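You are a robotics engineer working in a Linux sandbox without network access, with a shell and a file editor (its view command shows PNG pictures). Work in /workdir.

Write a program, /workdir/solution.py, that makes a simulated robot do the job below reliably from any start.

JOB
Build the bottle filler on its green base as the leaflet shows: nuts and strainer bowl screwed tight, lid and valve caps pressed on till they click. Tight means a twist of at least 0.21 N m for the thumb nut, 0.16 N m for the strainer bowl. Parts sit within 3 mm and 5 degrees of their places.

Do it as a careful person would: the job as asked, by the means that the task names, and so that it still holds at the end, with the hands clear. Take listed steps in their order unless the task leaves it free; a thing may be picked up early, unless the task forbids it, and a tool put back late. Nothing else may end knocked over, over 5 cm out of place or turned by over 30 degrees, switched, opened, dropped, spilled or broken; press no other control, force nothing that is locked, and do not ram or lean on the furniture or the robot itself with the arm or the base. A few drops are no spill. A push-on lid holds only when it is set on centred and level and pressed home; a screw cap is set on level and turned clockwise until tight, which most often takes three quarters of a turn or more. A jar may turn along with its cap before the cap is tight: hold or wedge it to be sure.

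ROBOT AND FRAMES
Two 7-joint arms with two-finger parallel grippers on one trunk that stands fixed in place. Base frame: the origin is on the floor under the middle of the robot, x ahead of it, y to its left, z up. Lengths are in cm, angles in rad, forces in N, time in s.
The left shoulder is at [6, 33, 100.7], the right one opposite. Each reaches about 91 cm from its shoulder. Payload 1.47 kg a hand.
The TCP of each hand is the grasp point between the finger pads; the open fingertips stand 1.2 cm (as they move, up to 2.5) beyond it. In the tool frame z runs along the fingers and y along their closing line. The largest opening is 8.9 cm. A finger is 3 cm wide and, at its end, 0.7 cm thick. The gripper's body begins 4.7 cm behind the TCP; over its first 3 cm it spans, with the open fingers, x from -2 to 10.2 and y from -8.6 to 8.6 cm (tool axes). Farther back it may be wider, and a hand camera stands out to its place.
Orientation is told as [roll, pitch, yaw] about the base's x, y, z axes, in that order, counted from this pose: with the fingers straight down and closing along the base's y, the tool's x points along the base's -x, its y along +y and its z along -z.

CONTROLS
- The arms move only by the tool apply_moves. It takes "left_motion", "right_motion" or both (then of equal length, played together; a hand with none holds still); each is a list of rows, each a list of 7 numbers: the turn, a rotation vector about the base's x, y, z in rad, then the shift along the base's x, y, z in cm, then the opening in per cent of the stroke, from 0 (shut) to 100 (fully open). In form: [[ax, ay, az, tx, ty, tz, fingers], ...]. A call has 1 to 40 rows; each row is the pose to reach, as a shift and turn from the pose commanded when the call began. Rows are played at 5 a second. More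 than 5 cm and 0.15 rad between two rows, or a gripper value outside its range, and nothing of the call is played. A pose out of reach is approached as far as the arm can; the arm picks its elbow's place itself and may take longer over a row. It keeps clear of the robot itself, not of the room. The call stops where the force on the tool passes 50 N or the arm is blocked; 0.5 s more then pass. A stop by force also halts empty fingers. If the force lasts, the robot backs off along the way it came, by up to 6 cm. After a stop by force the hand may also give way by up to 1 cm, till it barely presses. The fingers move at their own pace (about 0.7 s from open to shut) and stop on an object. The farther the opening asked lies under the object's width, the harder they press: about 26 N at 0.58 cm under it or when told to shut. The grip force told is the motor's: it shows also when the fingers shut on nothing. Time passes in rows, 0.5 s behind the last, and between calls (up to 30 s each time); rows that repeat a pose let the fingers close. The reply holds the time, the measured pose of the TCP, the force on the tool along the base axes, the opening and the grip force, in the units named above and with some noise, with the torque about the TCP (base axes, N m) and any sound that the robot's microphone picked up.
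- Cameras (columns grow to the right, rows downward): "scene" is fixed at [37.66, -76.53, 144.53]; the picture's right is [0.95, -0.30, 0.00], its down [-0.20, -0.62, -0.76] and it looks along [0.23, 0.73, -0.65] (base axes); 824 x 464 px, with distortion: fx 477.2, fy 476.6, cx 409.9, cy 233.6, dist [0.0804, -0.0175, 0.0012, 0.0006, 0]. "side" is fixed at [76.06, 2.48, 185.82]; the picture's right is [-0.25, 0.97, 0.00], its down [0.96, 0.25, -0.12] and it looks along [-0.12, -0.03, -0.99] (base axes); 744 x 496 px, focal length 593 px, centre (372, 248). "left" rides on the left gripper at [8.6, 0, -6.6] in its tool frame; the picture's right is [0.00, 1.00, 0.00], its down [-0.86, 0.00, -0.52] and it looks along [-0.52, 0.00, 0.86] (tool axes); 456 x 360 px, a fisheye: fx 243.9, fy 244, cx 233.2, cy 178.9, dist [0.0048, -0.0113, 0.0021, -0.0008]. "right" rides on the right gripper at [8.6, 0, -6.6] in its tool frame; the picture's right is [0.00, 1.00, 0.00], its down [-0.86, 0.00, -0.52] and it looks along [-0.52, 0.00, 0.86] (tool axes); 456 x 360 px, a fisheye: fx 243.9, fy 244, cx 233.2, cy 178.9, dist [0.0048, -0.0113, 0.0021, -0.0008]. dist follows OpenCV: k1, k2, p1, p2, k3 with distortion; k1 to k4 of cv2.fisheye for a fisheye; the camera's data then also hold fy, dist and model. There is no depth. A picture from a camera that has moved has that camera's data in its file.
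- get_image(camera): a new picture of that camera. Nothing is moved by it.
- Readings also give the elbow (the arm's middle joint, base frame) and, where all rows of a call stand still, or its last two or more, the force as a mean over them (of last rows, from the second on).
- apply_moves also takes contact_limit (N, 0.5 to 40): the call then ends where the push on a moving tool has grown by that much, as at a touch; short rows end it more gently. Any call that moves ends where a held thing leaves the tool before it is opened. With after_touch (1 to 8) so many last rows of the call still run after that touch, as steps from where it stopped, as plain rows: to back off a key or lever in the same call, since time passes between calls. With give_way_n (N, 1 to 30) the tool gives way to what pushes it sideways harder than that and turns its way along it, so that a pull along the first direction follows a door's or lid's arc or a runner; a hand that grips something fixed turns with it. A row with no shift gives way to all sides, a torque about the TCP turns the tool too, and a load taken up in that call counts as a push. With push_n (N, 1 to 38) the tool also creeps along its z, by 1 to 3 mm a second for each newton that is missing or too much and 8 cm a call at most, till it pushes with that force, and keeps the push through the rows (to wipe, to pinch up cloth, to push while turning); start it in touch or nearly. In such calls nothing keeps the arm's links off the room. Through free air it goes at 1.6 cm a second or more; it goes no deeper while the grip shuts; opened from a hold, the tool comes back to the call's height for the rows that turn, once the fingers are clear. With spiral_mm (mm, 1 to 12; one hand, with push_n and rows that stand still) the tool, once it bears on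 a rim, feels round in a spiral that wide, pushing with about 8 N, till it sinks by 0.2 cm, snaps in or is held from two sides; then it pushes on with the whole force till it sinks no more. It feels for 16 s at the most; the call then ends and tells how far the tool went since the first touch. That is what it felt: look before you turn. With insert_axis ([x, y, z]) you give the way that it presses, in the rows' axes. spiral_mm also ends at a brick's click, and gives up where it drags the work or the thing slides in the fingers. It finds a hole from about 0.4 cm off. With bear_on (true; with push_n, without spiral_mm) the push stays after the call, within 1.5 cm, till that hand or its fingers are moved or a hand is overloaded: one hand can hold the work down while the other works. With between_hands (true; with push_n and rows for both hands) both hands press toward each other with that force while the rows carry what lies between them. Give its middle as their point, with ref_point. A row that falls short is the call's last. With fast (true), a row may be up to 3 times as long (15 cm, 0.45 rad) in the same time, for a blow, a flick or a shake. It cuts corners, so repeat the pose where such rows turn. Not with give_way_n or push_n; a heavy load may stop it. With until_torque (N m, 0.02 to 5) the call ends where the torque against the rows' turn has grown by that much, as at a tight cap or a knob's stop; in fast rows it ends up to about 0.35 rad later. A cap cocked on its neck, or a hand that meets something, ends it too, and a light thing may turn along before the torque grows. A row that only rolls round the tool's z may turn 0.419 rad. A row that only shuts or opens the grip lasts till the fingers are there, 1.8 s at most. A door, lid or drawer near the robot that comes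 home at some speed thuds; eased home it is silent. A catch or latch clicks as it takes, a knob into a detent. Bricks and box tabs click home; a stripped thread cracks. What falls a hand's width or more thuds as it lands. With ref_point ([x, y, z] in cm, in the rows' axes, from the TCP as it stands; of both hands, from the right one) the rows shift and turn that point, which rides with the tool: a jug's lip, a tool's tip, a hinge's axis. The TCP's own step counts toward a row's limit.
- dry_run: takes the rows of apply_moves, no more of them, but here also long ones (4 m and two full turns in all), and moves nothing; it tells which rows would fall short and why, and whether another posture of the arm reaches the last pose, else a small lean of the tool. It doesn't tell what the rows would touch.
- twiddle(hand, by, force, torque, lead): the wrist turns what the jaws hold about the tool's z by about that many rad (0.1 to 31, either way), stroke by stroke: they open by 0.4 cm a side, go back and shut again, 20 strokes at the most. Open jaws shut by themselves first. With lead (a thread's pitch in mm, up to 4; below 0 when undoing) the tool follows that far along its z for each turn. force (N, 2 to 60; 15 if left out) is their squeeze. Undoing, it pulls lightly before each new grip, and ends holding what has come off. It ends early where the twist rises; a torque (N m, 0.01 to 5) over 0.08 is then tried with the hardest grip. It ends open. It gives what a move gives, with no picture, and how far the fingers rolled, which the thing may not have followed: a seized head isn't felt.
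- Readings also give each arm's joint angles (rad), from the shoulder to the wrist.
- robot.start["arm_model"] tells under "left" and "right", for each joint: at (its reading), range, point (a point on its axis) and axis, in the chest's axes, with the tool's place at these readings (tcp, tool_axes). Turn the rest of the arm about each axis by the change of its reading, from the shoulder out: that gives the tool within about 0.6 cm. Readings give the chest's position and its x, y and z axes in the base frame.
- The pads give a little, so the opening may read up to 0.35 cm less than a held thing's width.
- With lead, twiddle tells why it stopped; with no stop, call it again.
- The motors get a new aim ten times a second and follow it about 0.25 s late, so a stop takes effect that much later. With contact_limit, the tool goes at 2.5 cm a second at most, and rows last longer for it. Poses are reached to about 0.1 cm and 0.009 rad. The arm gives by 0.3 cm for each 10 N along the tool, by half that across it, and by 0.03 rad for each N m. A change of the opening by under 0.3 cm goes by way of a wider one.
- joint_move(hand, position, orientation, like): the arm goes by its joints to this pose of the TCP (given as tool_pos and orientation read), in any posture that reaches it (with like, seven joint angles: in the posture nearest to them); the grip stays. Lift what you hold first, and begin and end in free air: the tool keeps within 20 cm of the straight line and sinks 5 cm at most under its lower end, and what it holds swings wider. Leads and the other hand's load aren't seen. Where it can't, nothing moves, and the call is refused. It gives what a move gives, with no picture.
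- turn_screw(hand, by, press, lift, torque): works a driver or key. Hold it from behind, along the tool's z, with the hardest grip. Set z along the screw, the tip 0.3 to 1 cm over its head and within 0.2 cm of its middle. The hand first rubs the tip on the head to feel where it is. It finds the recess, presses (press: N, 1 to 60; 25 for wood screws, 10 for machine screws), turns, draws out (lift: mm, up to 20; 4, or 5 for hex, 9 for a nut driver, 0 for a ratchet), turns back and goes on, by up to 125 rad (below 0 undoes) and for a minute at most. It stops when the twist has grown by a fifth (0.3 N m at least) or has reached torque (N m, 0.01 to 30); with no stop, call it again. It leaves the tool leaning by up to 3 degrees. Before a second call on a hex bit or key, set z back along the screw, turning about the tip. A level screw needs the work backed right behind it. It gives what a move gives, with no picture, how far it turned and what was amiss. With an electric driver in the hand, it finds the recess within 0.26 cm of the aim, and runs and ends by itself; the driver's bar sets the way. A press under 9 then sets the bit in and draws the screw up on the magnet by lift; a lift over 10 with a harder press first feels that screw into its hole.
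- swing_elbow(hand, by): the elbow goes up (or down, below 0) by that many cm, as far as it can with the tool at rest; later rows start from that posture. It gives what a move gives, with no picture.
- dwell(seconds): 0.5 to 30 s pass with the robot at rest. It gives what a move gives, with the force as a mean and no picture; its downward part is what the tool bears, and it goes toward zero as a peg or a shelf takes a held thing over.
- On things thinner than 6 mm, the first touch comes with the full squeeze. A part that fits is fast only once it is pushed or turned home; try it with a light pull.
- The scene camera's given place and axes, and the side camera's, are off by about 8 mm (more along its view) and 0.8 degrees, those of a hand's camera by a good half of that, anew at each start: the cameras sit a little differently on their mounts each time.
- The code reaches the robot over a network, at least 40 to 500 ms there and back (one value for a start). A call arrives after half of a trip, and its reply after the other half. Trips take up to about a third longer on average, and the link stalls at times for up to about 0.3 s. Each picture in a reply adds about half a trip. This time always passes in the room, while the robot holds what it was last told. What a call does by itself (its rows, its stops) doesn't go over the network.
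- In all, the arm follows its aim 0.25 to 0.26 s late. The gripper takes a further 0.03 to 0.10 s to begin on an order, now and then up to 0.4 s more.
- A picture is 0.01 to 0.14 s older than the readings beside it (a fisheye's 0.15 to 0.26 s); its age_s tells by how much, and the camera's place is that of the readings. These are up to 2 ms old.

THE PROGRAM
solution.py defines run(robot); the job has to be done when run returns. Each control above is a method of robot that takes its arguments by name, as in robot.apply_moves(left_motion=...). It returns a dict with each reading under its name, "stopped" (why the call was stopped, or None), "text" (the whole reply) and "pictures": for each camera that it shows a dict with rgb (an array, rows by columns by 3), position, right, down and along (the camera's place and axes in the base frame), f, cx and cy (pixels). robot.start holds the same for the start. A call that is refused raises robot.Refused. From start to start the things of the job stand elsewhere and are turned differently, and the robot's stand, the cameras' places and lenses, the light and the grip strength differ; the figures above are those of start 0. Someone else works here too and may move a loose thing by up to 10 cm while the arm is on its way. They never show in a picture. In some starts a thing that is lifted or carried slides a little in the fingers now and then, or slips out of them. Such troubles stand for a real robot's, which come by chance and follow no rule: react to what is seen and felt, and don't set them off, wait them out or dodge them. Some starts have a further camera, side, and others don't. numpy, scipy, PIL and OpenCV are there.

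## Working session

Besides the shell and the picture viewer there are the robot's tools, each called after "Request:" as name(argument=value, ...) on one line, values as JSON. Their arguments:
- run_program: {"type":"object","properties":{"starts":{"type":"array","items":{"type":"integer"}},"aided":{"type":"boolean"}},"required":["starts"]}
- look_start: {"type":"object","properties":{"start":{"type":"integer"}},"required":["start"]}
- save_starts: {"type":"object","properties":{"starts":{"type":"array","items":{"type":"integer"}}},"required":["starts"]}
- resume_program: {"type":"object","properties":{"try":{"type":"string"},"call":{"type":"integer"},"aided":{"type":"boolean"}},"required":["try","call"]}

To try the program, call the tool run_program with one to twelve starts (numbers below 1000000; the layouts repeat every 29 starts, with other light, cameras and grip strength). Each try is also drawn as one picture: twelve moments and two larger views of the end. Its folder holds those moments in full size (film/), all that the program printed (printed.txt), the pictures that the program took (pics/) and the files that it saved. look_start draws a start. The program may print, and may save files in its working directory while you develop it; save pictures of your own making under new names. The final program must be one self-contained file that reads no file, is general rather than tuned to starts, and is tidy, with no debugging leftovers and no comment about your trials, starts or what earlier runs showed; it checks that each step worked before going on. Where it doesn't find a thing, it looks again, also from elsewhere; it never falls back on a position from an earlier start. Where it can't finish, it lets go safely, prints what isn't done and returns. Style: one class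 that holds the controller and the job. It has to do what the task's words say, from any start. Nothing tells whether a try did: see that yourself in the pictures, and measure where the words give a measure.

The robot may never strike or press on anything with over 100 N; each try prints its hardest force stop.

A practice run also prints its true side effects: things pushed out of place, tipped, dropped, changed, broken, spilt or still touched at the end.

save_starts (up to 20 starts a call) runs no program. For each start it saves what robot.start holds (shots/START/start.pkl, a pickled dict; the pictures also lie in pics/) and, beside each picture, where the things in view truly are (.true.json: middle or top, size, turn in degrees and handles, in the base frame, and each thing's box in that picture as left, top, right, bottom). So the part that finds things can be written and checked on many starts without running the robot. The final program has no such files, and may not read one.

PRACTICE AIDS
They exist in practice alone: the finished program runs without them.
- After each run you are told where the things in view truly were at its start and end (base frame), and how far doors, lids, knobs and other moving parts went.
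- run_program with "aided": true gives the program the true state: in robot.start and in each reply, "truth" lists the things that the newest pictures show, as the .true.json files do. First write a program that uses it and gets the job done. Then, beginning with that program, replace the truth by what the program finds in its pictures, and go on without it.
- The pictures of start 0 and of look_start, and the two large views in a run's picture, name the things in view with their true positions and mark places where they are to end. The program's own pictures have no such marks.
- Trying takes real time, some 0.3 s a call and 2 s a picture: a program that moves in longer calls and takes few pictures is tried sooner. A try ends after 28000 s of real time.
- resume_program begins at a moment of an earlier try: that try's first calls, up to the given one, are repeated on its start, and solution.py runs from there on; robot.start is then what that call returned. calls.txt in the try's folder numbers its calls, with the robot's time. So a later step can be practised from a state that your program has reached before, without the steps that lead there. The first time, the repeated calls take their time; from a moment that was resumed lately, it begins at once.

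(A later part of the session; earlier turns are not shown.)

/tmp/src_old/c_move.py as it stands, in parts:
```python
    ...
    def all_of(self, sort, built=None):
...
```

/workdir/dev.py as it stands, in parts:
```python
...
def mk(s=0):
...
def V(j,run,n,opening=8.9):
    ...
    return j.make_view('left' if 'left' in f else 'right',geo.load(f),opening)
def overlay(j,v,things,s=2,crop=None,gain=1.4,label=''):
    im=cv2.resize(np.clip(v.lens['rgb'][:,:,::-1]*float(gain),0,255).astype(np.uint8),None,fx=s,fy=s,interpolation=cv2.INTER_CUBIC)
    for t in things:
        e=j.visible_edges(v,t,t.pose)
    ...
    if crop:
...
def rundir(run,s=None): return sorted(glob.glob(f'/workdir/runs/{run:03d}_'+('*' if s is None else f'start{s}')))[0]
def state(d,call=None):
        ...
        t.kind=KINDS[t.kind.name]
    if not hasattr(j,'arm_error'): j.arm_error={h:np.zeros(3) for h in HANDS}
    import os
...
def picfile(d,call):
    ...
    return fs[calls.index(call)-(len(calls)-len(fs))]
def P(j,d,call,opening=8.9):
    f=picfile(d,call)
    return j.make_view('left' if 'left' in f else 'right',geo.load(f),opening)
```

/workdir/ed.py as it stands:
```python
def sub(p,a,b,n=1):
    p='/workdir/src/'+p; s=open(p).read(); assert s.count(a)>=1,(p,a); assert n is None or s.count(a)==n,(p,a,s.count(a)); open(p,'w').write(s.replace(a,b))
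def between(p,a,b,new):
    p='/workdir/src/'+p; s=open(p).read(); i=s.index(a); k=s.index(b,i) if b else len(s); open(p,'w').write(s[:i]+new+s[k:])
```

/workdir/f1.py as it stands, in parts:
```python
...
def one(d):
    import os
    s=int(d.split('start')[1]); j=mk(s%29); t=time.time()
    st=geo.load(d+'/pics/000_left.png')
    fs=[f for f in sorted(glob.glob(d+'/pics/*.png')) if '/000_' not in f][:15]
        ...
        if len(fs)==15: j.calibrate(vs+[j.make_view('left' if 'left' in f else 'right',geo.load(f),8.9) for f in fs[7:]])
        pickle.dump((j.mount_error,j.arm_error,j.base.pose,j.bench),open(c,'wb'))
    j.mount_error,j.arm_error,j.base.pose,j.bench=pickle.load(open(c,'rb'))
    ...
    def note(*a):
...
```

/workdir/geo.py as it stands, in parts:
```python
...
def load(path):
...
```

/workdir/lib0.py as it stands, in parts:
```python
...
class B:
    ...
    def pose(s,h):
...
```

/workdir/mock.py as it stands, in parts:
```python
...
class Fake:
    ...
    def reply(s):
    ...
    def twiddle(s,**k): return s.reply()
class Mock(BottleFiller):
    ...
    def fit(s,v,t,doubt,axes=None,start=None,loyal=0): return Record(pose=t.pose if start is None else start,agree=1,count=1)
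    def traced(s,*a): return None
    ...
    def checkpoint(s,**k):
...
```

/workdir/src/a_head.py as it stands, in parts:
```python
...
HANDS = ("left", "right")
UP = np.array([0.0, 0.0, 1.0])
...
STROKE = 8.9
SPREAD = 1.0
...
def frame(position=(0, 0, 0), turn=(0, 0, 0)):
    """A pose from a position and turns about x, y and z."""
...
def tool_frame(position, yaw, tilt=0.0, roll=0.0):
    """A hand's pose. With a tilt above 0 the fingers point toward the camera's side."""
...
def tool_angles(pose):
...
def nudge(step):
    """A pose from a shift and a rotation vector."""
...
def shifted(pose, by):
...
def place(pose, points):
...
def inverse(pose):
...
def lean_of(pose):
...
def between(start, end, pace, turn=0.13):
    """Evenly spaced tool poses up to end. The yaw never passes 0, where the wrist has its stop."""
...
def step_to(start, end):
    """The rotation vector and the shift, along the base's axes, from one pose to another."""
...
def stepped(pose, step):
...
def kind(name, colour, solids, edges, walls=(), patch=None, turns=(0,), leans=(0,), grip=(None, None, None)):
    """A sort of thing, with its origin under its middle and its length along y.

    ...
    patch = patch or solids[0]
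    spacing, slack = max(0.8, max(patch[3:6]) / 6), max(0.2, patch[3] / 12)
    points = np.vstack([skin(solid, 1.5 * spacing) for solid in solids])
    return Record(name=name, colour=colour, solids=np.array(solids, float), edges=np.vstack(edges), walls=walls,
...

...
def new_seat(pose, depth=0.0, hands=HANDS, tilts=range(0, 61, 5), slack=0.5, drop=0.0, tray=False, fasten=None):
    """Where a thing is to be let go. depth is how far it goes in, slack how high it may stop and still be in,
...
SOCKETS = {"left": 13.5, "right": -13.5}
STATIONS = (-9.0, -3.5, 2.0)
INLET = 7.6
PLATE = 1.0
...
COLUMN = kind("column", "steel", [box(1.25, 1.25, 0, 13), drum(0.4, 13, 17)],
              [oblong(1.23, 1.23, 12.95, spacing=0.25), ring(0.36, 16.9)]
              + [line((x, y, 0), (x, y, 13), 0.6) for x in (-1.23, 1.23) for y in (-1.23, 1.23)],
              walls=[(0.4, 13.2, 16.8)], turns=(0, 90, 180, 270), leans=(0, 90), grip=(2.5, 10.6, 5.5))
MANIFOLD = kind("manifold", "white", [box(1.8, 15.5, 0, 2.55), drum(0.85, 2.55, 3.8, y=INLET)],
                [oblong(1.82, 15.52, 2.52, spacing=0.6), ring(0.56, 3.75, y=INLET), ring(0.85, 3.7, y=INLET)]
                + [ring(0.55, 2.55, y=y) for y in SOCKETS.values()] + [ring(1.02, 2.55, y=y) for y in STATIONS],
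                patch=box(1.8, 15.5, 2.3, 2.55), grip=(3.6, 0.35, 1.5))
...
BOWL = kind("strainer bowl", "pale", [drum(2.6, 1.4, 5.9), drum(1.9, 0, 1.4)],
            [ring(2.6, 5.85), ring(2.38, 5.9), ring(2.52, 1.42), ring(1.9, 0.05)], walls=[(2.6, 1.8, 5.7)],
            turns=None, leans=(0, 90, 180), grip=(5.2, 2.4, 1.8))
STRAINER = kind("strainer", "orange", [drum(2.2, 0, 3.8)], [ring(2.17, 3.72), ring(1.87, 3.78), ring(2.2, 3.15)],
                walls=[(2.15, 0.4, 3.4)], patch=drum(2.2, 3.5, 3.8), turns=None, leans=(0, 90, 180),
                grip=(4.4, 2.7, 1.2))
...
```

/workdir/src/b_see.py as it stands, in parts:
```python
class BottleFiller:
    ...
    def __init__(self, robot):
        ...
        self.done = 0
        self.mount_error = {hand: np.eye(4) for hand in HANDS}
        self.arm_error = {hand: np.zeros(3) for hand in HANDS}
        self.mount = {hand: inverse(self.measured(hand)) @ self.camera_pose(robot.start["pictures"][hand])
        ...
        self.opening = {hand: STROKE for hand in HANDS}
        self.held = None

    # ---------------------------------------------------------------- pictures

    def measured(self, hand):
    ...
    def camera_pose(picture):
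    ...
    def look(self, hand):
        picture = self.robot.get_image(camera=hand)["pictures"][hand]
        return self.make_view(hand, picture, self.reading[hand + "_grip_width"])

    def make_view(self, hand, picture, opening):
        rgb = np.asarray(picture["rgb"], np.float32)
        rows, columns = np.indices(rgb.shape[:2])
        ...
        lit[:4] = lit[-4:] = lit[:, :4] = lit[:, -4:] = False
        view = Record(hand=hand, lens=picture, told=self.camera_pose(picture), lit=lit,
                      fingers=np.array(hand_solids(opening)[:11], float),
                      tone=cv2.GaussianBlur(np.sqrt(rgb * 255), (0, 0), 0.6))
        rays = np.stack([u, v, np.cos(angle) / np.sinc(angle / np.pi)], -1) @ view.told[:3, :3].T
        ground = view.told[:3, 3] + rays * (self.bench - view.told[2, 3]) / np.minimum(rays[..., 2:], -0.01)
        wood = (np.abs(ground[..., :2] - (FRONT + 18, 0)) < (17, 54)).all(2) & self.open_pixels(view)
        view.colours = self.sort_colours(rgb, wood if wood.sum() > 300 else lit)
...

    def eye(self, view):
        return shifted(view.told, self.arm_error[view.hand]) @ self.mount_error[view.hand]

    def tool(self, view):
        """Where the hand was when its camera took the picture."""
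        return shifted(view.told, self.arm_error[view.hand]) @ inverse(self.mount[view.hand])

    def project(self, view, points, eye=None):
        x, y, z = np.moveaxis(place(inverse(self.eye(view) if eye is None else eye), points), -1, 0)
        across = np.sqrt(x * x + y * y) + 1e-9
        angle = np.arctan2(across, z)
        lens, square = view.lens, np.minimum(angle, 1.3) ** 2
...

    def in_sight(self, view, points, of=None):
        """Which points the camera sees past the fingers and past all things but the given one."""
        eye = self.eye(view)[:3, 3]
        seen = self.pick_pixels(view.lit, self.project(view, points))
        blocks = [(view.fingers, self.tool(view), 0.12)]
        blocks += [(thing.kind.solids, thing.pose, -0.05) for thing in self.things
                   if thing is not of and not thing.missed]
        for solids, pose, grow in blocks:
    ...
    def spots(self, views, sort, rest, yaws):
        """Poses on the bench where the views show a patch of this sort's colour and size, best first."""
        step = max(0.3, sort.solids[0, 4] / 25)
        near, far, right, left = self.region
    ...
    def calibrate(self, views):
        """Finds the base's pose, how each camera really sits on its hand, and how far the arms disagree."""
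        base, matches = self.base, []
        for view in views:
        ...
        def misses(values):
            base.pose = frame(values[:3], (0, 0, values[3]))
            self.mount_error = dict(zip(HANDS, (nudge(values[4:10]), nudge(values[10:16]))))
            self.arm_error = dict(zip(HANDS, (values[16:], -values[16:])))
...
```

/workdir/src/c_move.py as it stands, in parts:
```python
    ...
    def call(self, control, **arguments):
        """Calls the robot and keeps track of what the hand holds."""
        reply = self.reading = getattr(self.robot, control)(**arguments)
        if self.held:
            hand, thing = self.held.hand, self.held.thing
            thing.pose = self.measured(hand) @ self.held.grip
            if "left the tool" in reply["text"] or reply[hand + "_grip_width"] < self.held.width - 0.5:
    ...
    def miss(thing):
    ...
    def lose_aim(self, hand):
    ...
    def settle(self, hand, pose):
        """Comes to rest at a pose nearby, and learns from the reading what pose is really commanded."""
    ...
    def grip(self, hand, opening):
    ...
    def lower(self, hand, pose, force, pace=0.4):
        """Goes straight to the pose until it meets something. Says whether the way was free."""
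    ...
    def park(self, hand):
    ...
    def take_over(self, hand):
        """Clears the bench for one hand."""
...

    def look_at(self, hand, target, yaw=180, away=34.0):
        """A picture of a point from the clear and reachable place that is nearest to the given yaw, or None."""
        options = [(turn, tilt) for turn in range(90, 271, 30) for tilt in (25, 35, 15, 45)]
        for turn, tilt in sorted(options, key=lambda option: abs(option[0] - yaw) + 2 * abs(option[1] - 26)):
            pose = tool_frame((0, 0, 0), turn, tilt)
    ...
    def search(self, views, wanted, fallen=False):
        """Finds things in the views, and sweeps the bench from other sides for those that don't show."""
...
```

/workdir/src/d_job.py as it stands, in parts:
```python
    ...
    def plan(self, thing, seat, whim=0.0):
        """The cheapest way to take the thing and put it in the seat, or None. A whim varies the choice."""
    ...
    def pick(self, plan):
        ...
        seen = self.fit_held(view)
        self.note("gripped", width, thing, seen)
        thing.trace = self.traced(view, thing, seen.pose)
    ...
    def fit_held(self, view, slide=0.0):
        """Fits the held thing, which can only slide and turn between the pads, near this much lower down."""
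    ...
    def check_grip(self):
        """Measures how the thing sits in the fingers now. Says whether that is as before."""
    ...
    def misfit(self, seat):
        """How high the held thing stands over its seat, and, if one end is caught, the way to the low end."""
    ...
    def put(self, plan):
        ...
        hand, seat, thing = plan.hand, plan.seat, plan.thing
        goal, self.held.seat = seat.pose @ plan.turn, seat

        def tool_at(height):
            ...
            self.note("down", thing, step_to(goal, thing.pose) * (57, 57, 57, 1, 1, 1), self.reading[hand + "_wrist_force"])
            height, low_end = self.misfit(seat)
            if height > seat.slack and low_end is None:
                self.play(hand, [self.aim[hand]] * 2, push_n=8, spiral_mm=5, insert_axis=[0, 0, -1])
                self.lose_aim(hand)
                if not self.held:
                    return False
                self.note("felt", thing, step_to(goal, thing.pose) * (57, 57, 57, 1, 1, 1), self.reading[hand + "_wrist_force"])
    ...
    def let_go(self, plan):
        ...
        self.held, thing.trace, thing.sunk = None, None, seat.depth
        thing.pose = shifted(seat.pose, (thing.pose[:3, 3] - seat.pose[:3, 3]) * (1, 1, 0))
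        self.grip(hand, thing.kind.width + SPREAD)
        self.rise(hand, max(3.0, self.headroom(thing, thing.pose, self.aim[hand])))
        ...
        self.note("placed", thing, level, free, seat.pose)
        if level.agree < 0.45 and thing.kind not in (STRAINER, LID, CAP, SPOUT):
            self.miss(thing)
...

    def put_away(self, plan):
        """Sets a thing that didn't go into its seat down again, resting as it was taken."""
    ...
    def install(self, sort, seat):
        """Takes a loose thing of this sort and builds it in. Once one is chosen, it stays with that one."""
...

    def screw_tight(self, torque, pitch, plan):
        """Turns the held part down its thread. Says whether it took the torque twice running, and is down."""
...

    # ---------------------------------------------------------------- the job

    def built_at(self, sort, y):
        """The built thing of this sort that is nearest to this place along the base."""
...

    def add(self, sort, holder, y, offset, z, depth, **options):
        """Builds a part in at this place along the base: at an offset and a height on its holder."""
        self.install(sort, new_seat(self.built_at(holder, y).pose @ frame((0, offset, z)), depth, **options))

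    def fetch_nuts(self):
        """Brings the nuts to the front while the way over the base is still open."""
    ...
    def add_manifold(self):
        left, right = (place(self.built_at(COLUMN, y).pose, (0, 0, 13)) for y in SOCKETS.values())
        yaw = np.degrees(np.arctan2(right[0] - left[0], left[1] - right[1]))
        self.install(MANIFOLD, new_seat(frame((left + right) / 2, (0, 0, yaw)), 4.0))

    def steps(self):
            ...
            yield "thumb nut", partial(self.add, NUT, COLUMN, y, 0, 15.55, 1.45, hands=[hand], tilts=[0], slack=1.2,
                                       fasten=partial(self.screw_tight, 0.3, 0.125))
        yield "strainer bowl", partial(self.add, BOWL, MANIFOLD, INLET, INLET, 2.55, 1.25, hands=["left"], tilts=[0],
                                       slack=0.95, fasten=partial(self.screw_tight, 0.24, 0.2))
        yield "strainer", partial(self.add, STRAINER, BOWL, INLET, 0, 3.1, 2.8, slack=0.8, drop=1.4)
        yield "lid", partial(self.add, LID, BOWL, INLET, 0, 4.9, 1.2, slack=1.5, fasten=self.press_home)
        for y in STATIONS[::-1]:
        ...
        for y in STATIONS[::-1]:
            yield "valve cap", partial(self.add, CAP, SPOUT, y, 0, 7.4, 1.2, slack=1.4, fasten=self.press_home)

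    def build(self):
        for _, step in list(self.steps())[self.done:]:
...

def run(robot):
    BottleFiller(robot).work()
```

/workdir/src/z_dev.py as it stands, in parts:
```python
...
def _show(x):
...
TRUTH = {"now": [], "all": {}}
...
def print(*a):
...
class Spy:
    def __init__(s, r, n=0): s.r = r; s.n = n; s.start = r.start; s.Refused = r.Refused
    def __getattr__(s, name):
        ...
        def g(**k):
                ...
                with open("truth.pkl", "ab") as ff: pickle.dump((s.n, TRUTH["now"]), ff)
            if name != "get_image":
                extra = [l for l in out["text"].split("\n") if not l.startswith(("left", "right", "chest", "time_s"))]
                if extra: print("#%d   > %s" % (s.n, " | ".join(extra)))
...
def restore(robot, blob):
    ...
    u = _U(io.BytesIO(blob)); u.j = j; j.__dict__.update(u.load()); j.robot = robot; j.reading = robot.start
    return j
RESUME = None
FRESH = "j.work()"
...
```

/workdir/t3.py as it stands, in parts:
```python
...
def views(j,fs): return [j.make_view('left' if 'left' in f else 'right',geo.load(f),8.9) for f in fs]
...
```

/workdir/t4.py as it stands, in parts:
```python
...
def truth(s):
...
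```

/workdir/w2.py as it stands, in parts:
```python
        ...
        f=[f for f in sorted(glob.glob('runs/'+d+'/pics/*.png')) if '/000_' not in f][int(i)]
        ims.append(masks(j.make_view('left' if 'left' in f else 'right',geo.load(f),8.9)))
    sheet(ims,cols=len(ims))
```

```bash
cd /workdir; export OMP_NUM_THREADS=1 OPENBLAS_NUM_THREADS=1; rm -rf /tmp/src_v4; cp -r src /tmp/src_v4; cat > /tmp/e.py <<'E'
import sys; sys.path.insert(0,'/workdir')
from ed import *
sub('a_head.py','INLET = 7.6','INLET = 7.75')
sub('a_head.py','max(0.2, patch[3] / 12)\n','max(0.2, patch[3] / 12, patch[4] / 40)\n')
sub('b_see.py','step = max(0.3, sort.solids[0, 4] / 25)','step = max(0.3, sort.solids[0, 3] / 15)')
sub('b_see.py','''        self.mount_error = {hand: np.eye(4) for hand in HANDS}
''','')
sub('b_see.py','''        self.held = None

''','''        self.held = None
        self.snapped = False

''')
sub('b_see.py','''        return self.make_view(hand, picture, self.reading[hand + "_grip_width"])

    def make_view(self, hand, picture, opening):
''','''        told = shifted(self.measured(hand), -self.arm_error[hand])
        return self.make_view(hand, picture, told, self.reading[hand + "_grip_width"])

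    def make_view(self, hand, picture, told, opening):
        """A picture prepared for use. told is the hand's pose as the robot told it."""
''')
sub('b_see.py','told=self.camera_pose(picture), lit=lit','told=told, lit=lit')
sub('b_see.py','''        rays = np.stack([u, v, np.cos(angle) / np.sinc(angle / np.pi)], -1) @ view.told[:3, :3].T
        ground = view.told[:3, 3] + rays * (self.bench - view.told[2, 3]) / np.minimum(rays[..., 2:], -0.01)
''','''        eye = self.eye(view)
        rays = np.stack([u, v, np.cos(angle) / np.sinc(angle / np.pi)], -1) @ eye[:3, :3].T
        ground = eye[:3, 3] + rays * (self.bench - eye[2, 3]) / np.minimum(rays[..., 2:], -0.01)
''')
between('b_see.py','    def eye(self, view):','    def project(','''    def tool(self, view):
        """Where the hand was when its camera took the picture."""
        return shifted(view.told, self.arm_error[view.hand])

    def eye(self, view):
        return self.tool(view) @ self.mount[view.hand]

''')
sub('b_see.py','''    def project(self, view, points, eye=None):
        x, y, z = np.moveaxis(place(inverse(self.eye(view) if eye is None else eye), points), -1, 0)''','''    def project(self, view, points):
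        x, y, z = np.moveaxis(place(inverse(self.eye(view)), points), -1, 0)''')
sub('b_see.py','''    def in_sight(self, view, points, of=None):
        """Which points the camera sees past the fingers and past all things but the given one."""''','''    def in_sight(self, view, points, of):
        """Which points of a thing the camera sees past the fingers and other things. The bowl shows what it holds."""''')
sub('b_see.py','''                   if thing is not of and not thing.missed]''','''                   if thing is not of and not thing.missed and not (thing.kind is BOWL and of.kind is STRAINER)]''')
sub('b_see.py','base, matches = self.base, []','base, mount, matches = self.base, self.mount, []')
sub('b_see.py','self.mount_error = dict(zip(HANDS, (nudge(values[4:10]), nudge(values[10:16]))))','self.mount = {"left": mount["left"] @ nudge(values[4:10]), "right": mount["right"] @ nudge(values[10:16])}')
sub('c_move.py','''        if self.held:
            hand, thing = self.held.hand, self.held.thing
''','''        self.snapped |= bool(re.search(r"heard:.*(snap|click)", reply["text"]))
        if self.held:
            hand, thing = self.held.hand, self.held.thing
''')
sub('d_job.py','''        goal, self.held.seat = seat.pose @ plan.turn, seat
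''','''        goal, self.held.seat, self.snapped = seat.pose @ plan.turn, seat, False
''')
sub('d_job.py','''                height, low_end = self.misfit(seat)
            if height <= seat.slack and low_end is None:
                return True
''','''                height, low_end = self.misfit(seat)
                if height <= seat.slack:
                    self.settle(hand, stepped(self.aim[hand], step_to(self.aim[hand], tool_at(max(height, 0))) / 2))
            if height <= seat.slack and low_end is None:
                return self.held is not None
''')
between('d_job.py','        if level.agree < 0.45 and','    def put_away','''        if level.agree < 0.45:
            self.miss(thing)
            return False
        caught = seat.tray and lean_of(free.pose) > 1.6 and free.agree > level.agree + 0.15
        thing.pose = free.pose if caught else level.pose
        return not caught

''')
sub('d_job.py','''        thing.pose = shifted(seat.pose, (thing.pose[:3, 3] - seat.pose[:3, 3]) * (1, 1, 0))
''','''        thing.pose = shifted(seat.pose, (thing.pose[:3, 3] - seat.pose[:3, 3]) * (0.5, 0.5, 0))
''')
between('d_job.py','    def screw_tight','    # ---------------------------------------------------------------- the job','''    def twiddle(self, hand, by, pitch, **options):
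        """Turns what is between the jaws along its thread. Says how far, and whether the twist stopped it."""
        text = self.call("twiddle", hand=hand, by=by, force=20, lead=10 * pitch * np.sign(by), **options)["text"]
        self.lose_aim(hand)
        self.note("twiddle", self.measured(hand), self.reading[hand + "_grip_width"])
        rolled = re.search(r"rolled: *(-?[\\d.]+)", text)
        return abs(float(rolled.group(1))) if rolled else 0.0, "rose to the torque" in text

    def screw_tight(self, torque, pitch, thread, plan):
        """Turns the held part down its thread. Says whether it went all the way and then took the torque
        twice running. If not, it is undone again."""
        hand, thing = plan.hand, plan.thing
        thing.pose = shifted(thing.pose, UP * (plan.seat.pose[2, 3] - thing.pose[2, 3]))
        top, bottom = self.aim[hand][:3, 3], (thing.pose @ inverse(self.held.grip))[:3, 3]
        self.held, self.opening[hand] = None, round(thing.kind.width + SPREAD, 2)
        travel, stops = 0.0, 0
        while stops < 2 and travel < 1.8 * thread:
            rolled, stopped = self.twiddle(hand, 14, pitch, torque=torque)
            stops = (stops if rolled < 1.5 else 0) + stopped
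            travel += pitch * max(rolled, 0.0 if stopped else 4.0) / (2 * np.pi)
            at = top + (bottom - top) * min(1.0, travel / thread)
            self.settle(hand, tool_frame(at, tool_angles(self.aim[hand])[0]))
        tight = stops == 2 and travel > 0.75 * thread
        if not tight:
            self.twiddle(hand, -min(31.0, 2 * np.pi * travel / pitch + 3), pitch)
            self.grip(hand, thing.kind.width + SPREAD)
        self.settle(hand, tool_frame(self.aim[hand][:3, 3], 180))
        return tight

    def press_home(self, plan):
        """Presses the held part down, harder each time. Says whether it was heard to snap on."""
        for force in (12, 20, 30):
            if self.held and not self.snapped:
                self.lower(plan.hand, shifted(self.aim[plan.hand], -0.7 * UP), force, 0.1)
                self.note("pressed", plan.thing, self.reading[plan.hand + "_wrist_force"], self.reading[plan.hand + "_finger_force"])
        return self.snapped

''')
sub('d_job.py','''        """Builds a part in at this place along the base: at an offset and a height on its holder."""
        self.install(sort, new_seat(self.built_at(holder, y).pose @ frame((0, offset, z)), depth, **options))
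''','''        """Builds a part in at this place along the base: at an offset and a height on its holder."""
        self.install(sort, new_seat(self.toward_plan(self.built_at(holder, y).pose @ frame((0, offset, z)), y),
                                    depth, **options))
''')
sub('d_job.py','''    def add(self, sort,''','''    def toward_plan(self, pose, y):
        """The pose drawn a little toward its place on the base, so that the play of the parts doesn't add up."""
        return shifted(pose, (place(self.base.pose, (0, y, 0)) - pose[:3, 3]) * (0.35, 0.35, 0))

    def add(self, sort,''')
sub('d_job.py','''        yaw = np.degrees(np.arctan2(right[0] - left[0], left[1] - right[1]))
''','''        yaw = np.degrees(np.arctan2(right[0] - left[0], left[1] - right[1]))
''')
sub('d_job.py','''        left, right = (place(self.built_at(COLUMN, y).pose, (0, 0, 13)) for y in SOCKETS.values())
''','''        left, right = (place(self.toward_plan(self.built_at(COLUMN, y).pose, y), (0, 0, 13)) for y in SOCKETS.values())
''')
sub('d_job.py','self.screw_tight, 0.3, 0.125)','self.screw_tight, 0.3, 0.125, 0.76)')
sub('d_job.py','self.screw_tight, 0.24, 0.2)','self.screw_tight, 0.24, 0.2, 0.6)')
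sub('d_job.py','INLET, 0, 3.1, 2.8, slack=0.8, drop=1.4)','INLET, 0, 3.3, 2.6, slack=0.8, drop=1.35)')
sub('d_job.py','INLET, 0, 4.9, 1.2, slack=1.5,','INLET, 0, 5.1, 0.9, slack=0.55,')
sub('d_job.py','y, 0, 7.4, 1.2, slack=1.4,','y, 0, 7.4, 1.2, slack=0.6,')
sub('d_job.py','self.note("gripped", width,','self.note("gripped", width, self.reading[hand + "_finger_force"],')
sub('z_dev.py','''            if name != "get_image":
''','''            if name == "get_image":
                h = k["camera"]
                with open("views.pkl", "ab") as ff: pickle.dump((s.n, [s.last[h + x] for x in ("_tool_pos", "_orientation", "_grip_width")]), ff)
            else:
                s.last = out
''')
sub('z_dev.py','s.start = r.start;','s.start = s.last = r.start;')
E
python3 /tmp/e.py; python3 - <<'E'
s=open('/workdir/dev.py').read()
i=s.index('def V(j'); k=s.index('def overlay')
s=s[:i]+'''MOUNT0=np.array([[0,-.8556,-.5177,8.6],[1,0,0,0],[0,-.5177,.8556,-6.6],[0,0,0,1.]]); MOUNT0[:3,:3]=Rotation.from_matrix(MOUNT0[:3,:3]).as_matrix()
def F(j,f,opening=8.9):
    """a view from a picture file alone"""
    pic=geo.load(f); return j.make_view('left' if 'left' in f else 'right',pic,j.camera_pose(pic)@inverse(MOUNT0),opening)
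def stream(f):
    out={}
    with open(f,'rb') as f:
        while True:
            try: n,t=pickle.load(f); out[n]=t
            except EOFError: return out
'''+s[k:]
i=s.index("    if not hasattr(j,'arm_error')"); k=s.index('    return j\ndef picfile')
s=s[:i]+"    if hasattr(j,'mount_error'): j.mount={h:MOUNT0@j.mount_error[h] for h in HANDS}; j.snapped=False\n"+s[k:]
i=s.index('def P(j')
s=s[:i]+'''def P(j,d,call,opening=8.9):
    import os
    f=picfile(d,call)
    if not os.path.exists(d+'/views.pkl'): return F(j,f,opening)
    p,o,w=stream(d+'/views.pkl')[call]
    return j.make_view('left' if 'left' in f else 'right',geo.load(f),tool_frame(p,*np.degrees(o)[::-1]),w)
'''
open('/workdir/dev.py','w').write(s)
s=open('/workdir/f1.py').read()
s=s.replace("j.make_view('left' if 'left' in f else 'right',geo.load(f),8.9)","F(j,f)").replace("j.mount_error","j.mount").replace("cal2_","cal3_").replace("t=time.time()\n","t=time.time(); j.mount={h:MOUNT0 for h in HANDS}\n")
open('/workdir/f1.py','w').write(s)
s=open('/workdir/w2.py').read()
s=s.replace("j.make_view('left' if 'left' in f else 'right',geo.load(f),8.9)","F(j,f)")
open('/workdir/w2.py','w').write(s)
E
python3 -c "
from dev import *
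j=mk(0); print(j.mount['left'].round(3)); print(MOUNT0.round(3))"; ls runs; python3 f1.py '017_*' '016_*' '015_*' | grep -v calibr
```

```text
[[ 0.   -0.86 -0.52  8.71]
 [ 1.    0.    0.    0.02]
 [ 0.   -0.52  0.86 -6.55]
 [ 0.    0.    0.    1.  ]]
[[ 0.   -0.86 -0.52  8.6 ]
 [ 1.    0.    0.    0.  ]
 [ 0.   -0.52  0.86 -6.6 ]
 [ 0.    0.    0.    1.  ]]
002_start1
004_start4
005_start4
006_start4
007_start4
008_start1
009_start0
009_start12
009_start19
009_start20
009_start22
009_start3
009_start6
009_start9
010_start1
011_start0
012_start0
013_start0
013_start2
013_start3
013_start4
013_start5
013_start6
013_start7
013_start8
014_start0
015_start0
015_start10
015_start2
015_start7
016_start1
016_start10
016_start11
016_start13
016_start14
016_start15
017_start16
017_start17
017_start18
017_start21
018_start17
017_start16: L[86. 36.] 0 s1.00,0.97 t27
017_start17: L[86. 31.] 0 s0.98,0.90 t28
017_start18: L[86. 27.] -3 s1.00,0.91 | rack [ 73.08 -37.4 ] -1 s0.83,0.66 t22
017_start21: L[86. 26.] 6 s0.99,0.89 t22
016_start1: L[87. 25.] -5 s0.97,0.91 t20
016_start10: L[80. 37.] 3 s0.99,0.89 t19
016_start11: L[84. 32.] 4 s0.99,0.97 t20
016_start13: L[85. 26.] -1 s0.99,0.87 t20
016_start14: L[87. 26.] -3 s1.00,0.90 t25
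016_start15: L[84. 26.] -2 s0.98,0.89 | rack [ 73.02 -37.41] -0 s0.79,0.69 t27
015_start0: L[85. 26.] 6 s1.00,0.89 t25
015_start10: L[80. 37.] 3 s1.00,0.91 t24
015_start2: L[87. 32.] -2 s1.00,0.92 | rack [ 73.06 -37.45] -0 s0.75,0.74 t21
015_start7: L[85. 27.] 0 s0.99,0.90 t20
```

```bash
cd /workdir; grep -n -i -B3 -A3 "left the tool\|slipped" runs/010_start1/printed.txt runs/010_start1/log.txt 2>/dev/null | cut -c1-260 | head -30; python3 sh.py 016_start13 . | grep -B3 -A1 "slipped out" | cut -c1-220; python3 sh.py 016_start15 . 232 250 | cut -c1-220
```

```text
runs/010_start1/printed.txt-33-#112 plan left bottle [75.98 40.2  74.06] rpy [0. 0. 0.] [-0.08  0.14  5.89] ytr [120.  10.   0.] 350 5.64
runs/010_start1/printed.txt-34-#115 pick left bottle [75.98 40.2  74.06] rpy [0. 0. 0.] [[75.86 40.08 74.06] rpy [0. 0. 0.] agree 0.87 n 128] [75.9  40.32 86.48] ytr [120.  10.  -0.]
runs/010_start1/printed.txt-35-#120 gripped 2.94 bottle [75.83 40.07 74.06] rpy [-0.  0.  0.] [[75.95 40.   74.06] rpy [-0.  0.  0.] agree 0.71 n 89] [[75.69 40.26 73.98] rpy [2.  1.4 0. ] agree 0.80 n 81] [0.8, -0.1, -0.1]
runs/010_start1/printed.txt:36:#122   > heard: thud | stopped in row 10 (left hand): the held thing left the tool; the commanded pose is now the measured one
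runs/010_start1/printed.txt-37-Traceback (most recent call last):
runs/010_start1/printed.txt-38-  File "<frozen runpy>", line 203, in _run_module_as_main
runs/010_start1/printed.txt-39-  File "<frozen runpy>", line 88, in _run_code
#212 373s confirm column [72.94 -22.42 74.55] y0.1 {T[0.06 -0.08 0.05] y0 t0} [[72.93 -22.49 74.55] y-0.4 a0.83 n 109] 0.74
#212 373s pick right column [72.93 -22.49 74.55] y-0.4 {T[0.07 -0.01 0.05] y0 t0} [72.81 -22.38 95.11] ytr [180. 5. 0.]
#217 381s gripped 2.52 column [72.93 -22.43 74.55] y-0.5 {T[0.07 -0.07 0.05] y0 t0} [[73.16 -22.49 74.36] [0. -1.8 -0.5] a0.94 n 65]
The column slipped out of the fingers.
#218 382s slipped column [72.86 -22.47 79.28] [-0.1 -0.1 -0.5] {T[0.15 -0.05 -4.68] y0 t0}
== 016_start15
#233 444s confirm manifold [56.9 -1.85 73.96] y8.4 {T[0. -0.05 0.04] y8 t0} [[56.93 -1.75 73.96] y8.4 a0.73 n 210] 0.71
#233 444s pick left manifold [56.93 -1.75 73.96] y8.4 {T[-0.03 -0.15 0.04] y8 t0} [56.84 -1.54 81.46] ytr [98.5 19.9 0.]
#238 451s gripped 3.60 manifold [57.08 -1.73 73.96] y8.6 {T[-0.08 -0.17 0.04] y9 t0} [[57.07 -1.7 73.96] [0.4 -0. 8.6] a0.66 n 129]
#242 458s held manifold [68.32 0.31 93.12] [-0.2 2. -0.2] {T[-0.09 -0.12 -1.72] y0 t6} 3.60 [-0. 0.38 -0. -0.05 0. 0.1] 0.22
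#244 > stopped in row 4 (left hand): TOUCH
#244 461s down manifold [68.02 0.26 92.39] [-0.3 2.8 -0.6] {T[0.19 -0.07 -0.99] y0 t6} [-0.29 2.84 -0.49 -1.45 -0.81 4.43] [-9.5, 1.3, -3.5]
#245 461s held manifold [68.02 0.26 92.39] [-0.3 2.8 -0.6] {T[-0.11 -0.07 -1.79] y0 t6} 3.60 [0. -0.17 0. 0.08 -0.01 -0.12] 0.20
#247 463s held manifold [67.99 0.15 92.64] [-0.5 2.7 -0.6] {T[-0.08 -0.06 -1.74] y0 t6} 3.60 [-0. -6.46 -0. -0.37 -0. 0.86] 0.52
#248 > stopped in row 3 (left hand): the held thing left the tool; the commanded pose is now the measured one
The manifold slipped out of the fingers.
#248 465s slipped manifold [69.86 0.8 94.37] [-0.9 -0.5 -0.2] {T[-1.84 -0.73 -3.47] y0 t6}
#249 > heard: thud, thud
Trace ", line 1282, in add_manifold
 self.install(MANIFOLD, new_seat(frame((left + right) / 2, (0, 0, yaw)), 4.0))
 ~~~~~~~~~~~~^^^^^^^^^^^^^^^^^^^^^^^^^^^^^^^^^^^^^^^^^^^^^^^^^^^^^^^^^^^^^^^^^
 File "solution.py", line 1226, in install
 self.find_missed()
 ~~~~~~~~~~~~~~~~^^
 File "solution.py", line 944, in find_missed
 self.search(views, [(thing.kind, known + 1)], fallen=True)
 ~~~~~~~~~~~^^^^^^^^^^^^^^^^^^^^^^^^^^^^^^^^^^^^^^^^^^^^^^^
 File "solution.py", line 874, in search
 raise RuntimeError("can't find the " + ", ".join(lacking))
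RuntimeError: can't find the manifold
cpu 93.15 sim 578.8 calls 330
```

```bash
cd /workdir; export OMP_NUM_THREADS=1 OPENBLAS_NUM_THREADS=1; cat > /tmp/e.py <<'E'
import sys; sys.path.insert(0,'/workdir')
from ed import *
between('d_job.py','    def build(self):','def run(robot)','''    def inspect(self):
        """Looks the finished filler over from the front. Parts that other parts hide were checked as they went in."""
        views = []
        for hand, y in (("left", 6), ("right", -6)):
            self.take_over(hand)
            self.opening[hand] = STROKE
            views.append(self.look_at(hand, place(self.base.pose, (0, y, 12)), 180, 28.0, 55))
        views = [view for view in views if view]
        for thing in self.things:
            if thing.kind.width:
                result = self.fit(views, thing, np.array([0.1, 0.1, 0.1, 0, 0, 0]))
                self.note("inspected", thing, result)
                if result.count > 40 and result.agree < 0.4:
                    print("The", thing.kind.name, "doesn't show in its place.")

    def withdraw(self):
        """Sets down what is still held, and takes the hands clear."""
        if self.held:
            hand, thing = self.held.hand, self.held.thing
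            self.lower(hand, shifted(self.aim[hand], UP * (self.bench - 0.5 - thing.pose[2, 3])), 4)
            self.held = None
            self.grip(hand, thing.kind.width + SPREAD)
        for hand in HANDS:
            self.park(hand)

    def work(self):
        """Does the job. Where it can't finish, it lets go safely and prints what isn't done."""
        steps = list(self.steps())
        try:
            for _, step in steps[self.done:]:
                step()
                self.done += 1
                self.checkpoint()
            print("Done: the bottle filler is built.")
        except Exception as trouble:
            self.note("Trace", __import__("traceback").format_exc()[-500:])
            print(f"Not done ({trouble}):", ", ".join(name for name, _ in steps[self.done:]))
        try:
            self.withdraw()
        except Exception as trouble:
            print(f"Not done ({trouble}): taking the hands clear")


''')
sub('d_job.py','''slack=0.6, fasten=self.press_home)
''','''slack=0.6, fasten=self.press_home)
        yield "last look", self.inspect
''')
sub('c_move.py','def look_at(self, hand, target, yaw=180, away=34.0):','def look_at(self, hand, target, yaw=180, away=34.0, slant=26):')
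sub('c_move.py','''nearest to the given yaw, or None."""
        options = [(turn, tilt) for turn in range(90, 271, 30) for tilt in (25, 35, 15, 45)]
        for turn, tilt in sorted(options, key=lambda option: abs(option[0] - yaw) + 2 * abs(option[1] - 26)):''','''nearest to a yaw and a tilt, or None."""
        options = [(turn, tilt) for turn in range(90, 271, 30) for tilt in (15, 25, 35, 45, 55)]
        for turn, tilt in sorted(options, key=lambda option: abs(option[0] - yaw) + 2 * abs(option[1] - slant)):''')
E
python3 /tmp/e.py; sed -i 's/else .j.build().$/else "j.work()"/' build.py; grep -n "j.work" build.py; cat mock.py; cat > /tmp/q1.py <<'E'
import sys; sys.path.insert(0,'/workdir')
from dev import *
d=rundir(16,15); j=state(d,238); T=stream(d+'/truth.pkl')
t=j.all_of(MANIFOLD)[0]; t.pose=frame((57.08,-1.73,73.96),(0,0,8.6))
v=P(j,d,238,3.6); j.held=Record(thing=t,hand='left',grip=inverse(j.tool(v))@t.pose)
seen=j.fit_held(v); t.trace=j.traced(v,t,seen.pose); g=j.held.grip
for c in (242,245,247):
    v=P(j,d,c,3.6); j.look=lambda h:v; j.reading={'left_grip_width':3.6}; j.held.grip=g; t.pose=j.tool(v)@g
    import dev; dev.TRUTH['now']=T[c] if isinstance(T[c],list) else T[c]['things']
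    t0=time.time(); print(j.check_grip(),dev._show(t),time.time()-t0)
E
python3 /tmp/q1.py
```

```text
4:if len(sys.argv)==2: s=s.replace('FRESH = "j.work()"','FRESH = %r'%sys.argv[1])
7:    code=sys.argv[3] if len(sys.argv)>3 else "j.work()"
"""kinematic dry run of the planner on the worlds of runs: mock.py RUNGLOB..."""
from ev import *
import dev
class Fake:
    Refused=RuntimeError
    def __init__(s,j): s.j=j; s.pose={h:j.rest_pose(h) for h in HANDS}; s.t=0; s.open={h:8.9 for h in HANDS}
    def reply(s):
        r={'stopped':None,'text':'rolled: 0.1 rose to the torque click','time_s':s.t}
        for h in HANDS:
            y,t,ro=np.radians(tool_angles(s.pose[h])); r[h+'_orientation']=[ro,t,y]; r[h+'_tool_pos']=s.pose[h][:3,3]
            r[h+'_grip_width']=s.open[h]; r[h+'_wrist_force']=r[h+'_torque']=[0,0,0]
        return r
    def apply_moves(s,left_motion=None,right_motion=None,**o):
        h='left' if left_motion else 'right'; rows=np.array(left_motion or right_motion)
        d=np.diff(np.vstack([np.zeros(7),rows]),axis=0)
        assert np.linalg.norm(d[:,3:6],axis=1).max()<=5
        ps=[s.pose[h]]+[stepped(s.pose[h],r[:6]) for r in rows]
        assert max(np.linalg.norm(step_to(a,b)[:3]) for a,b in zip(ps,ps[1:]))<=.15
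        sp=min(s.j.spare_reach(h,p) for p in ps)
        if sp<0.2: print('  SPARE',sp)
        s.pose[h]=ps[-1]; s.t+=.2*len(rows)+.8
        if o.get('contact_limit')==5 and (len(rows)==1 or np.allclose(rows[-1],rows[-2])): s.pose[h]=shifted(ps[-1],UP*.6); s.j.touch=True
        o=rows[-1,6]*.089
        s.open[h]=o+.9 if s.j.held or abs(o-s.open[h]+.9+SPREAD)<.05 or (abs(o+.9-s.open[h])<.05) else o
        r=s.reply()
        if s.j.__dict__.pop('touch',0): r['stopped']='touch'
        return r
    def twiddle(s,**k): return s.reply()
class Mock(BottleFiller):
    def look(s,h): return Record(at=s.measured(h))
    def tool(s,v): return v.at
    def take_stock(s,v): pass
    def confirm(s,v,t,needed=0): return t.pose
    def fit(s,v,t,doubt,axes=None,start=None,loyal=0): return Record(pose=t.pose if start is None else start,agree=1,count=1)
    def traced(s,*a): return None
    def press_home(s,p): return True
    def checkpoint(s,**k):
        b=io.BytesIO(); dev._P(b).dump(k); restore(Record(start=0),b.getvalue())
    def note(s,*a):
        if a[0]=='plan': print('%4.0f'%s.robot.t,a[1],a[2].kind.name,a[2].pose[:2,3].round(0),'take',tool_angles(a[3])[:2].round(0),'put',tool_angles(a[4])[:2].round(0),'cost %.1f'%a[5],end=' ')
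        if a[0]=='placed': print('->',a[1].pose[:3,3].round(0),'cpu %.1f'%(time.process_time()-s.t0),s.info); s.t0=time.process_time(); s.info=''
    def route(s,h,a,g,load):
        p=super().route(h,a,g,load)
        if p is None: print('(no route%s)'%(' PLANNED' if load is None or load is s.held else ''),end=' ')
        elif s.held:
            P=np.array([(q@s.held.grip)[:3,3] for q in p]); s.info='len %.0f maxz %.0f minx %.0f gap %.1f'%(np.linalg.norm(np.diff(P,axis=0),axis=1).sum(),P[:,2].max()-74,P[:,0].min(),min(s.clearance(h,q,load) for q in p[3:-4] or p))
        return p
def world(d):
    j=state(d,51); j.__class__=Mock; j.arm_error={h:np.zeros(3) for h in HANDS}
    j.robot=Fake(j); j.reading=j.robot.reply(); j.aim=dict(j.robot.pose); j.done=1; j.t0=time.process_time(); j.info=''
    return j
def go(d):
    import contextlib
    b=io.StringIO()
    with contextlib.redirect_stdout(b):
        j=world(d); print('START',d[-12:])
        try: j.build()
        except Exception:
            import traceback; print(traceback.format_exc())
    return b.getvalue()
if __name__=='__main__':
    with Pool(2) as p:
        for m in p.imap(go,[d for a in sys.argv[1:] for d in sorted(glob.glob('/workdir/runs/'+a))]): print(m,flush=True)
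#0 0s held manifold [68.4   0.3  93.15] rpy [-0.   2.1 -0.2] {T[-0.17 -0.1  -1.75] y0 t6} 3.60 [-0.   -0.1  -0.   -0.63 -0.02  1.72] 0.83
False manifold [68.35  0.3  91.32] rpy [ 0.1  2.1 -0.2] {T[-0.12 -0.09  0.08] y0 t6} 0.23482871055603027
#0 0s held manifold [68.08  0.24 92.41] rpy [-0.2  2.9 -0.5] {T[-0.17 -0.04 -1.81] y0 t6} 3.60 [-0.   -2.66  0.   -0.73 -0.05  1.69] 0.81
False manifold [68.04  0.34 90.57] rpy [ 2.5  2.9 -0.5] {T[-0.13 -0.05  0.03] y0 t6} 0.20442938804626465
#0 0s held manifold [68.1   0.16 92.68] rpy [-0.3  2.9 -0.5] {T[-0.2  -0.07 -1.78] y0 t6} 3.60 [ 0.   -2.68  0.   -0.73 -0.05  1.68] 0.83
False manifold [68.06  0.26 90.85] rpy [ 2.4  2.9 -0.5] {T[-0.15 -0.08  0.05] y0 t6} 0.19687628746032715
```

```bash
cd /workdir; export OMP_NUM_THREADS=1 OPENBLAS_NUM_THREADS=1; cat > /tmp/e.py <<'E'
import sys; sys.path.insert(0,'/workdir')
from ed import *
between('d_job.py','''        thing.pose = shifted(thing.pose, UP * (plan.seat.pose[2, 3] - thing.pose[2, 3]))
        top''','        tight = stops == 2','''        bottom = np.array([*thing.pose[:2, 3], plan.seat.pose[2, 3] + plan.grasp[2, 3]])
        self.held, travel, stops = None, 0.0, 0
        self.grip(hand, thing.kind.width + SPREAD)
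        while stops < 2 and travel < 1.8 * thread:
            self.settle(hand, tool_frame(bottom + UP * max(0.0, thread - travel), tool_angles(self.aim[hand])[0]))
            rolled, stopped = self.twiddle(hand, 14, pitch, torque=torque)
            stops = (stops if rolled < 1.5 else 0) + stopped
            travel += pitch * max(rolled, 0.0 if stopped else 4.0) / (2 * np.pi)
''')
E
python3 /tmp/e.py; sed -i "s/try: j.build()/try: j.upto(21)/; s/'rolled: 0.1 rose to the torque click'/'rolled: 0.1 rose to the torque'/; s/    def press_home(s,p): return True/    def press_home(s,p): return True\n    def screw_tight(s,*a): return True/; s/r\[h+'_grip_width'\]=s.open\[h\];/r[h+'_grip_width']=s.open[h]; r[h+'_finger_force']=0;/" mock.py; python3 mock.py 017_start17 | cut -c1-200; python3 build.py
```

```text
START /017_start17
   0 left drip pan [55. 31.] take [91. 15.] put [90. 15.] cost 10.2 -> [70. -2. 75.] cpu 0.6 len 44 maxz 7 minx 57 gap 3.3
  28 left bottle nest [66. 35.] take [268.  15.] put [90. 15.] cost 10.1 -> [70. -2. 75.] cpu 1.4 len 53 maxz 10 minx 60 gap 3.6
  64 left bottle [74. 37.] take [170.  15.] put [140.  15.] cost 8.3 -> [70. -8. 76.] cpu 3.9 len 53 maxz 7 minx 68 gap 3.3
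  97 left bottle [74. 24.] take [160.  10.] put [120.  10.] cost 7.6 -> [70. -2. 76.] cpu 2.7 len 33 maxz 7 minx 70 gap 3.3
 127 left bottle [82. 21.] take [170.  15.] put [110.  15.] cost 8.5 -> [70.  3. 76.] cpu 1.2 len 25 maxz 7 minx 70 gap 3.3
 158 left thumb nut [81. 14.] take [180.  20.] put [180.  20.] cost 12.0 -> [66. 26. 74.] cpu 1.8 len 22 maxz 4 minx 66 gap 3.4
 184 right thumb nut [81. -0.] take [210.  25.] put [190.  25.] cost 16.0 -> [ 66. -52.  74.] cpu 4.7 len 87 maxz 22 minx 66 gap 8.7
 219 right column [ 73. -28.] take [270.  35.] put [180.  35.] cost 10.6 -> [70. 15. 75.] cpu 3.9 len 53 maxz 8 minx 64 gap 1.1
 256 right column [ 73. -22.] take [180.   5.] put [180.   5.] cost 5.1 -> [ 70. -12.  75.] cpu 0.5 len 11 maxz 8 minx 70 gap 0.8
 288 left manifold [56.  6.] take [95. 20.] put [90. 20.] cost 9.5 -> [70.  1. 88.] cpu 1.6 len 26 maxz 19 minx 56 gap 1.5
 324 left thumb nut [66. 26.] take [180.   0.] put [180.   0.] cost 10.6 -> [70. 15. 91.] cpu 1.9 len 28 maxz 19 minx 66 gap 1.8
 354 right thumb nut [ 66. -52.] take [180.   0.] put [180.   0.] cost 10.7 -> [ 70. -12.  91.] cpu 2.3 len 50 maxz 19 minx 66 gap 1.8
 386 right strainer bowl [ 59. -24.] take [160.   0.] put [150.   0.] cost 6.6 -> [ 56. -12.  74.] cpu 4.9 len 13 maxz 4 minx 56 gap 2.6
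 411 left strainer bowl [ 56. -12.] take [140.   0.] put [120.   0.] cost 11.6 -> [70.  9. 91.] cpu 1.4 len 38 maxz 19 minx 57 gap 1.7
 443 right strainer [ 54. -32.] take [180.  25.] put [210.  25.] cost 10.2 -> [70.  9. 92.] cpu 4.3 len 61 maxz 25 minx 54 gap 3.1
 478 right lid [ 57. -42.] take [190.  25.] put [210.  25.] cost 10.3 -> [70.  9. 96.] cpu 3.5 len 70 maxz 25 minx 57 gap 3.1
 509 right spout [ 73. -33.] take [260.  25.] put [260.  25.] cost 12.6 -> [70.  3. 85.] cpu 8.2 len 48 maxz 23 minx 68 gap 3.9
 546 right spout [ 73. -37.] take [250.  15.] put [240.  15.] cost 9.5 -> [70. -2. 85.] cpu 6.0 len 48 maxz 23 minx 68 gap 18.5
 581 right spout [ 73. -42.] take [210.  10.] put [250.  10.] cost 9.4 -> [70. -8. 85.] cpu 3.7 len 47 maxz 23 minx 67 gap 18.5
 617 right valve cap [ 66. -22.] take [190.  20.] put [260.  20.] cost 12.3 -> [70.  3. 92.] cpu 10.4 len 46 maxz 22 minx 66 gap 3.4
 646 right valve cap [ 61. -33.] take [210.  10.] put [240.  10.] cost 9.5 -> [70. -2. 92.] cpu 6.4 len 46 maxz 22 minx 61 gap 3.4
 676 right valve cap [ 67. -43.] take [190.  10.] put [260.  10.] cost 9.2 -> [70. -8. 92.] cpu 4.5 len 58 maxz 22 minx 61 gap 3.6
```

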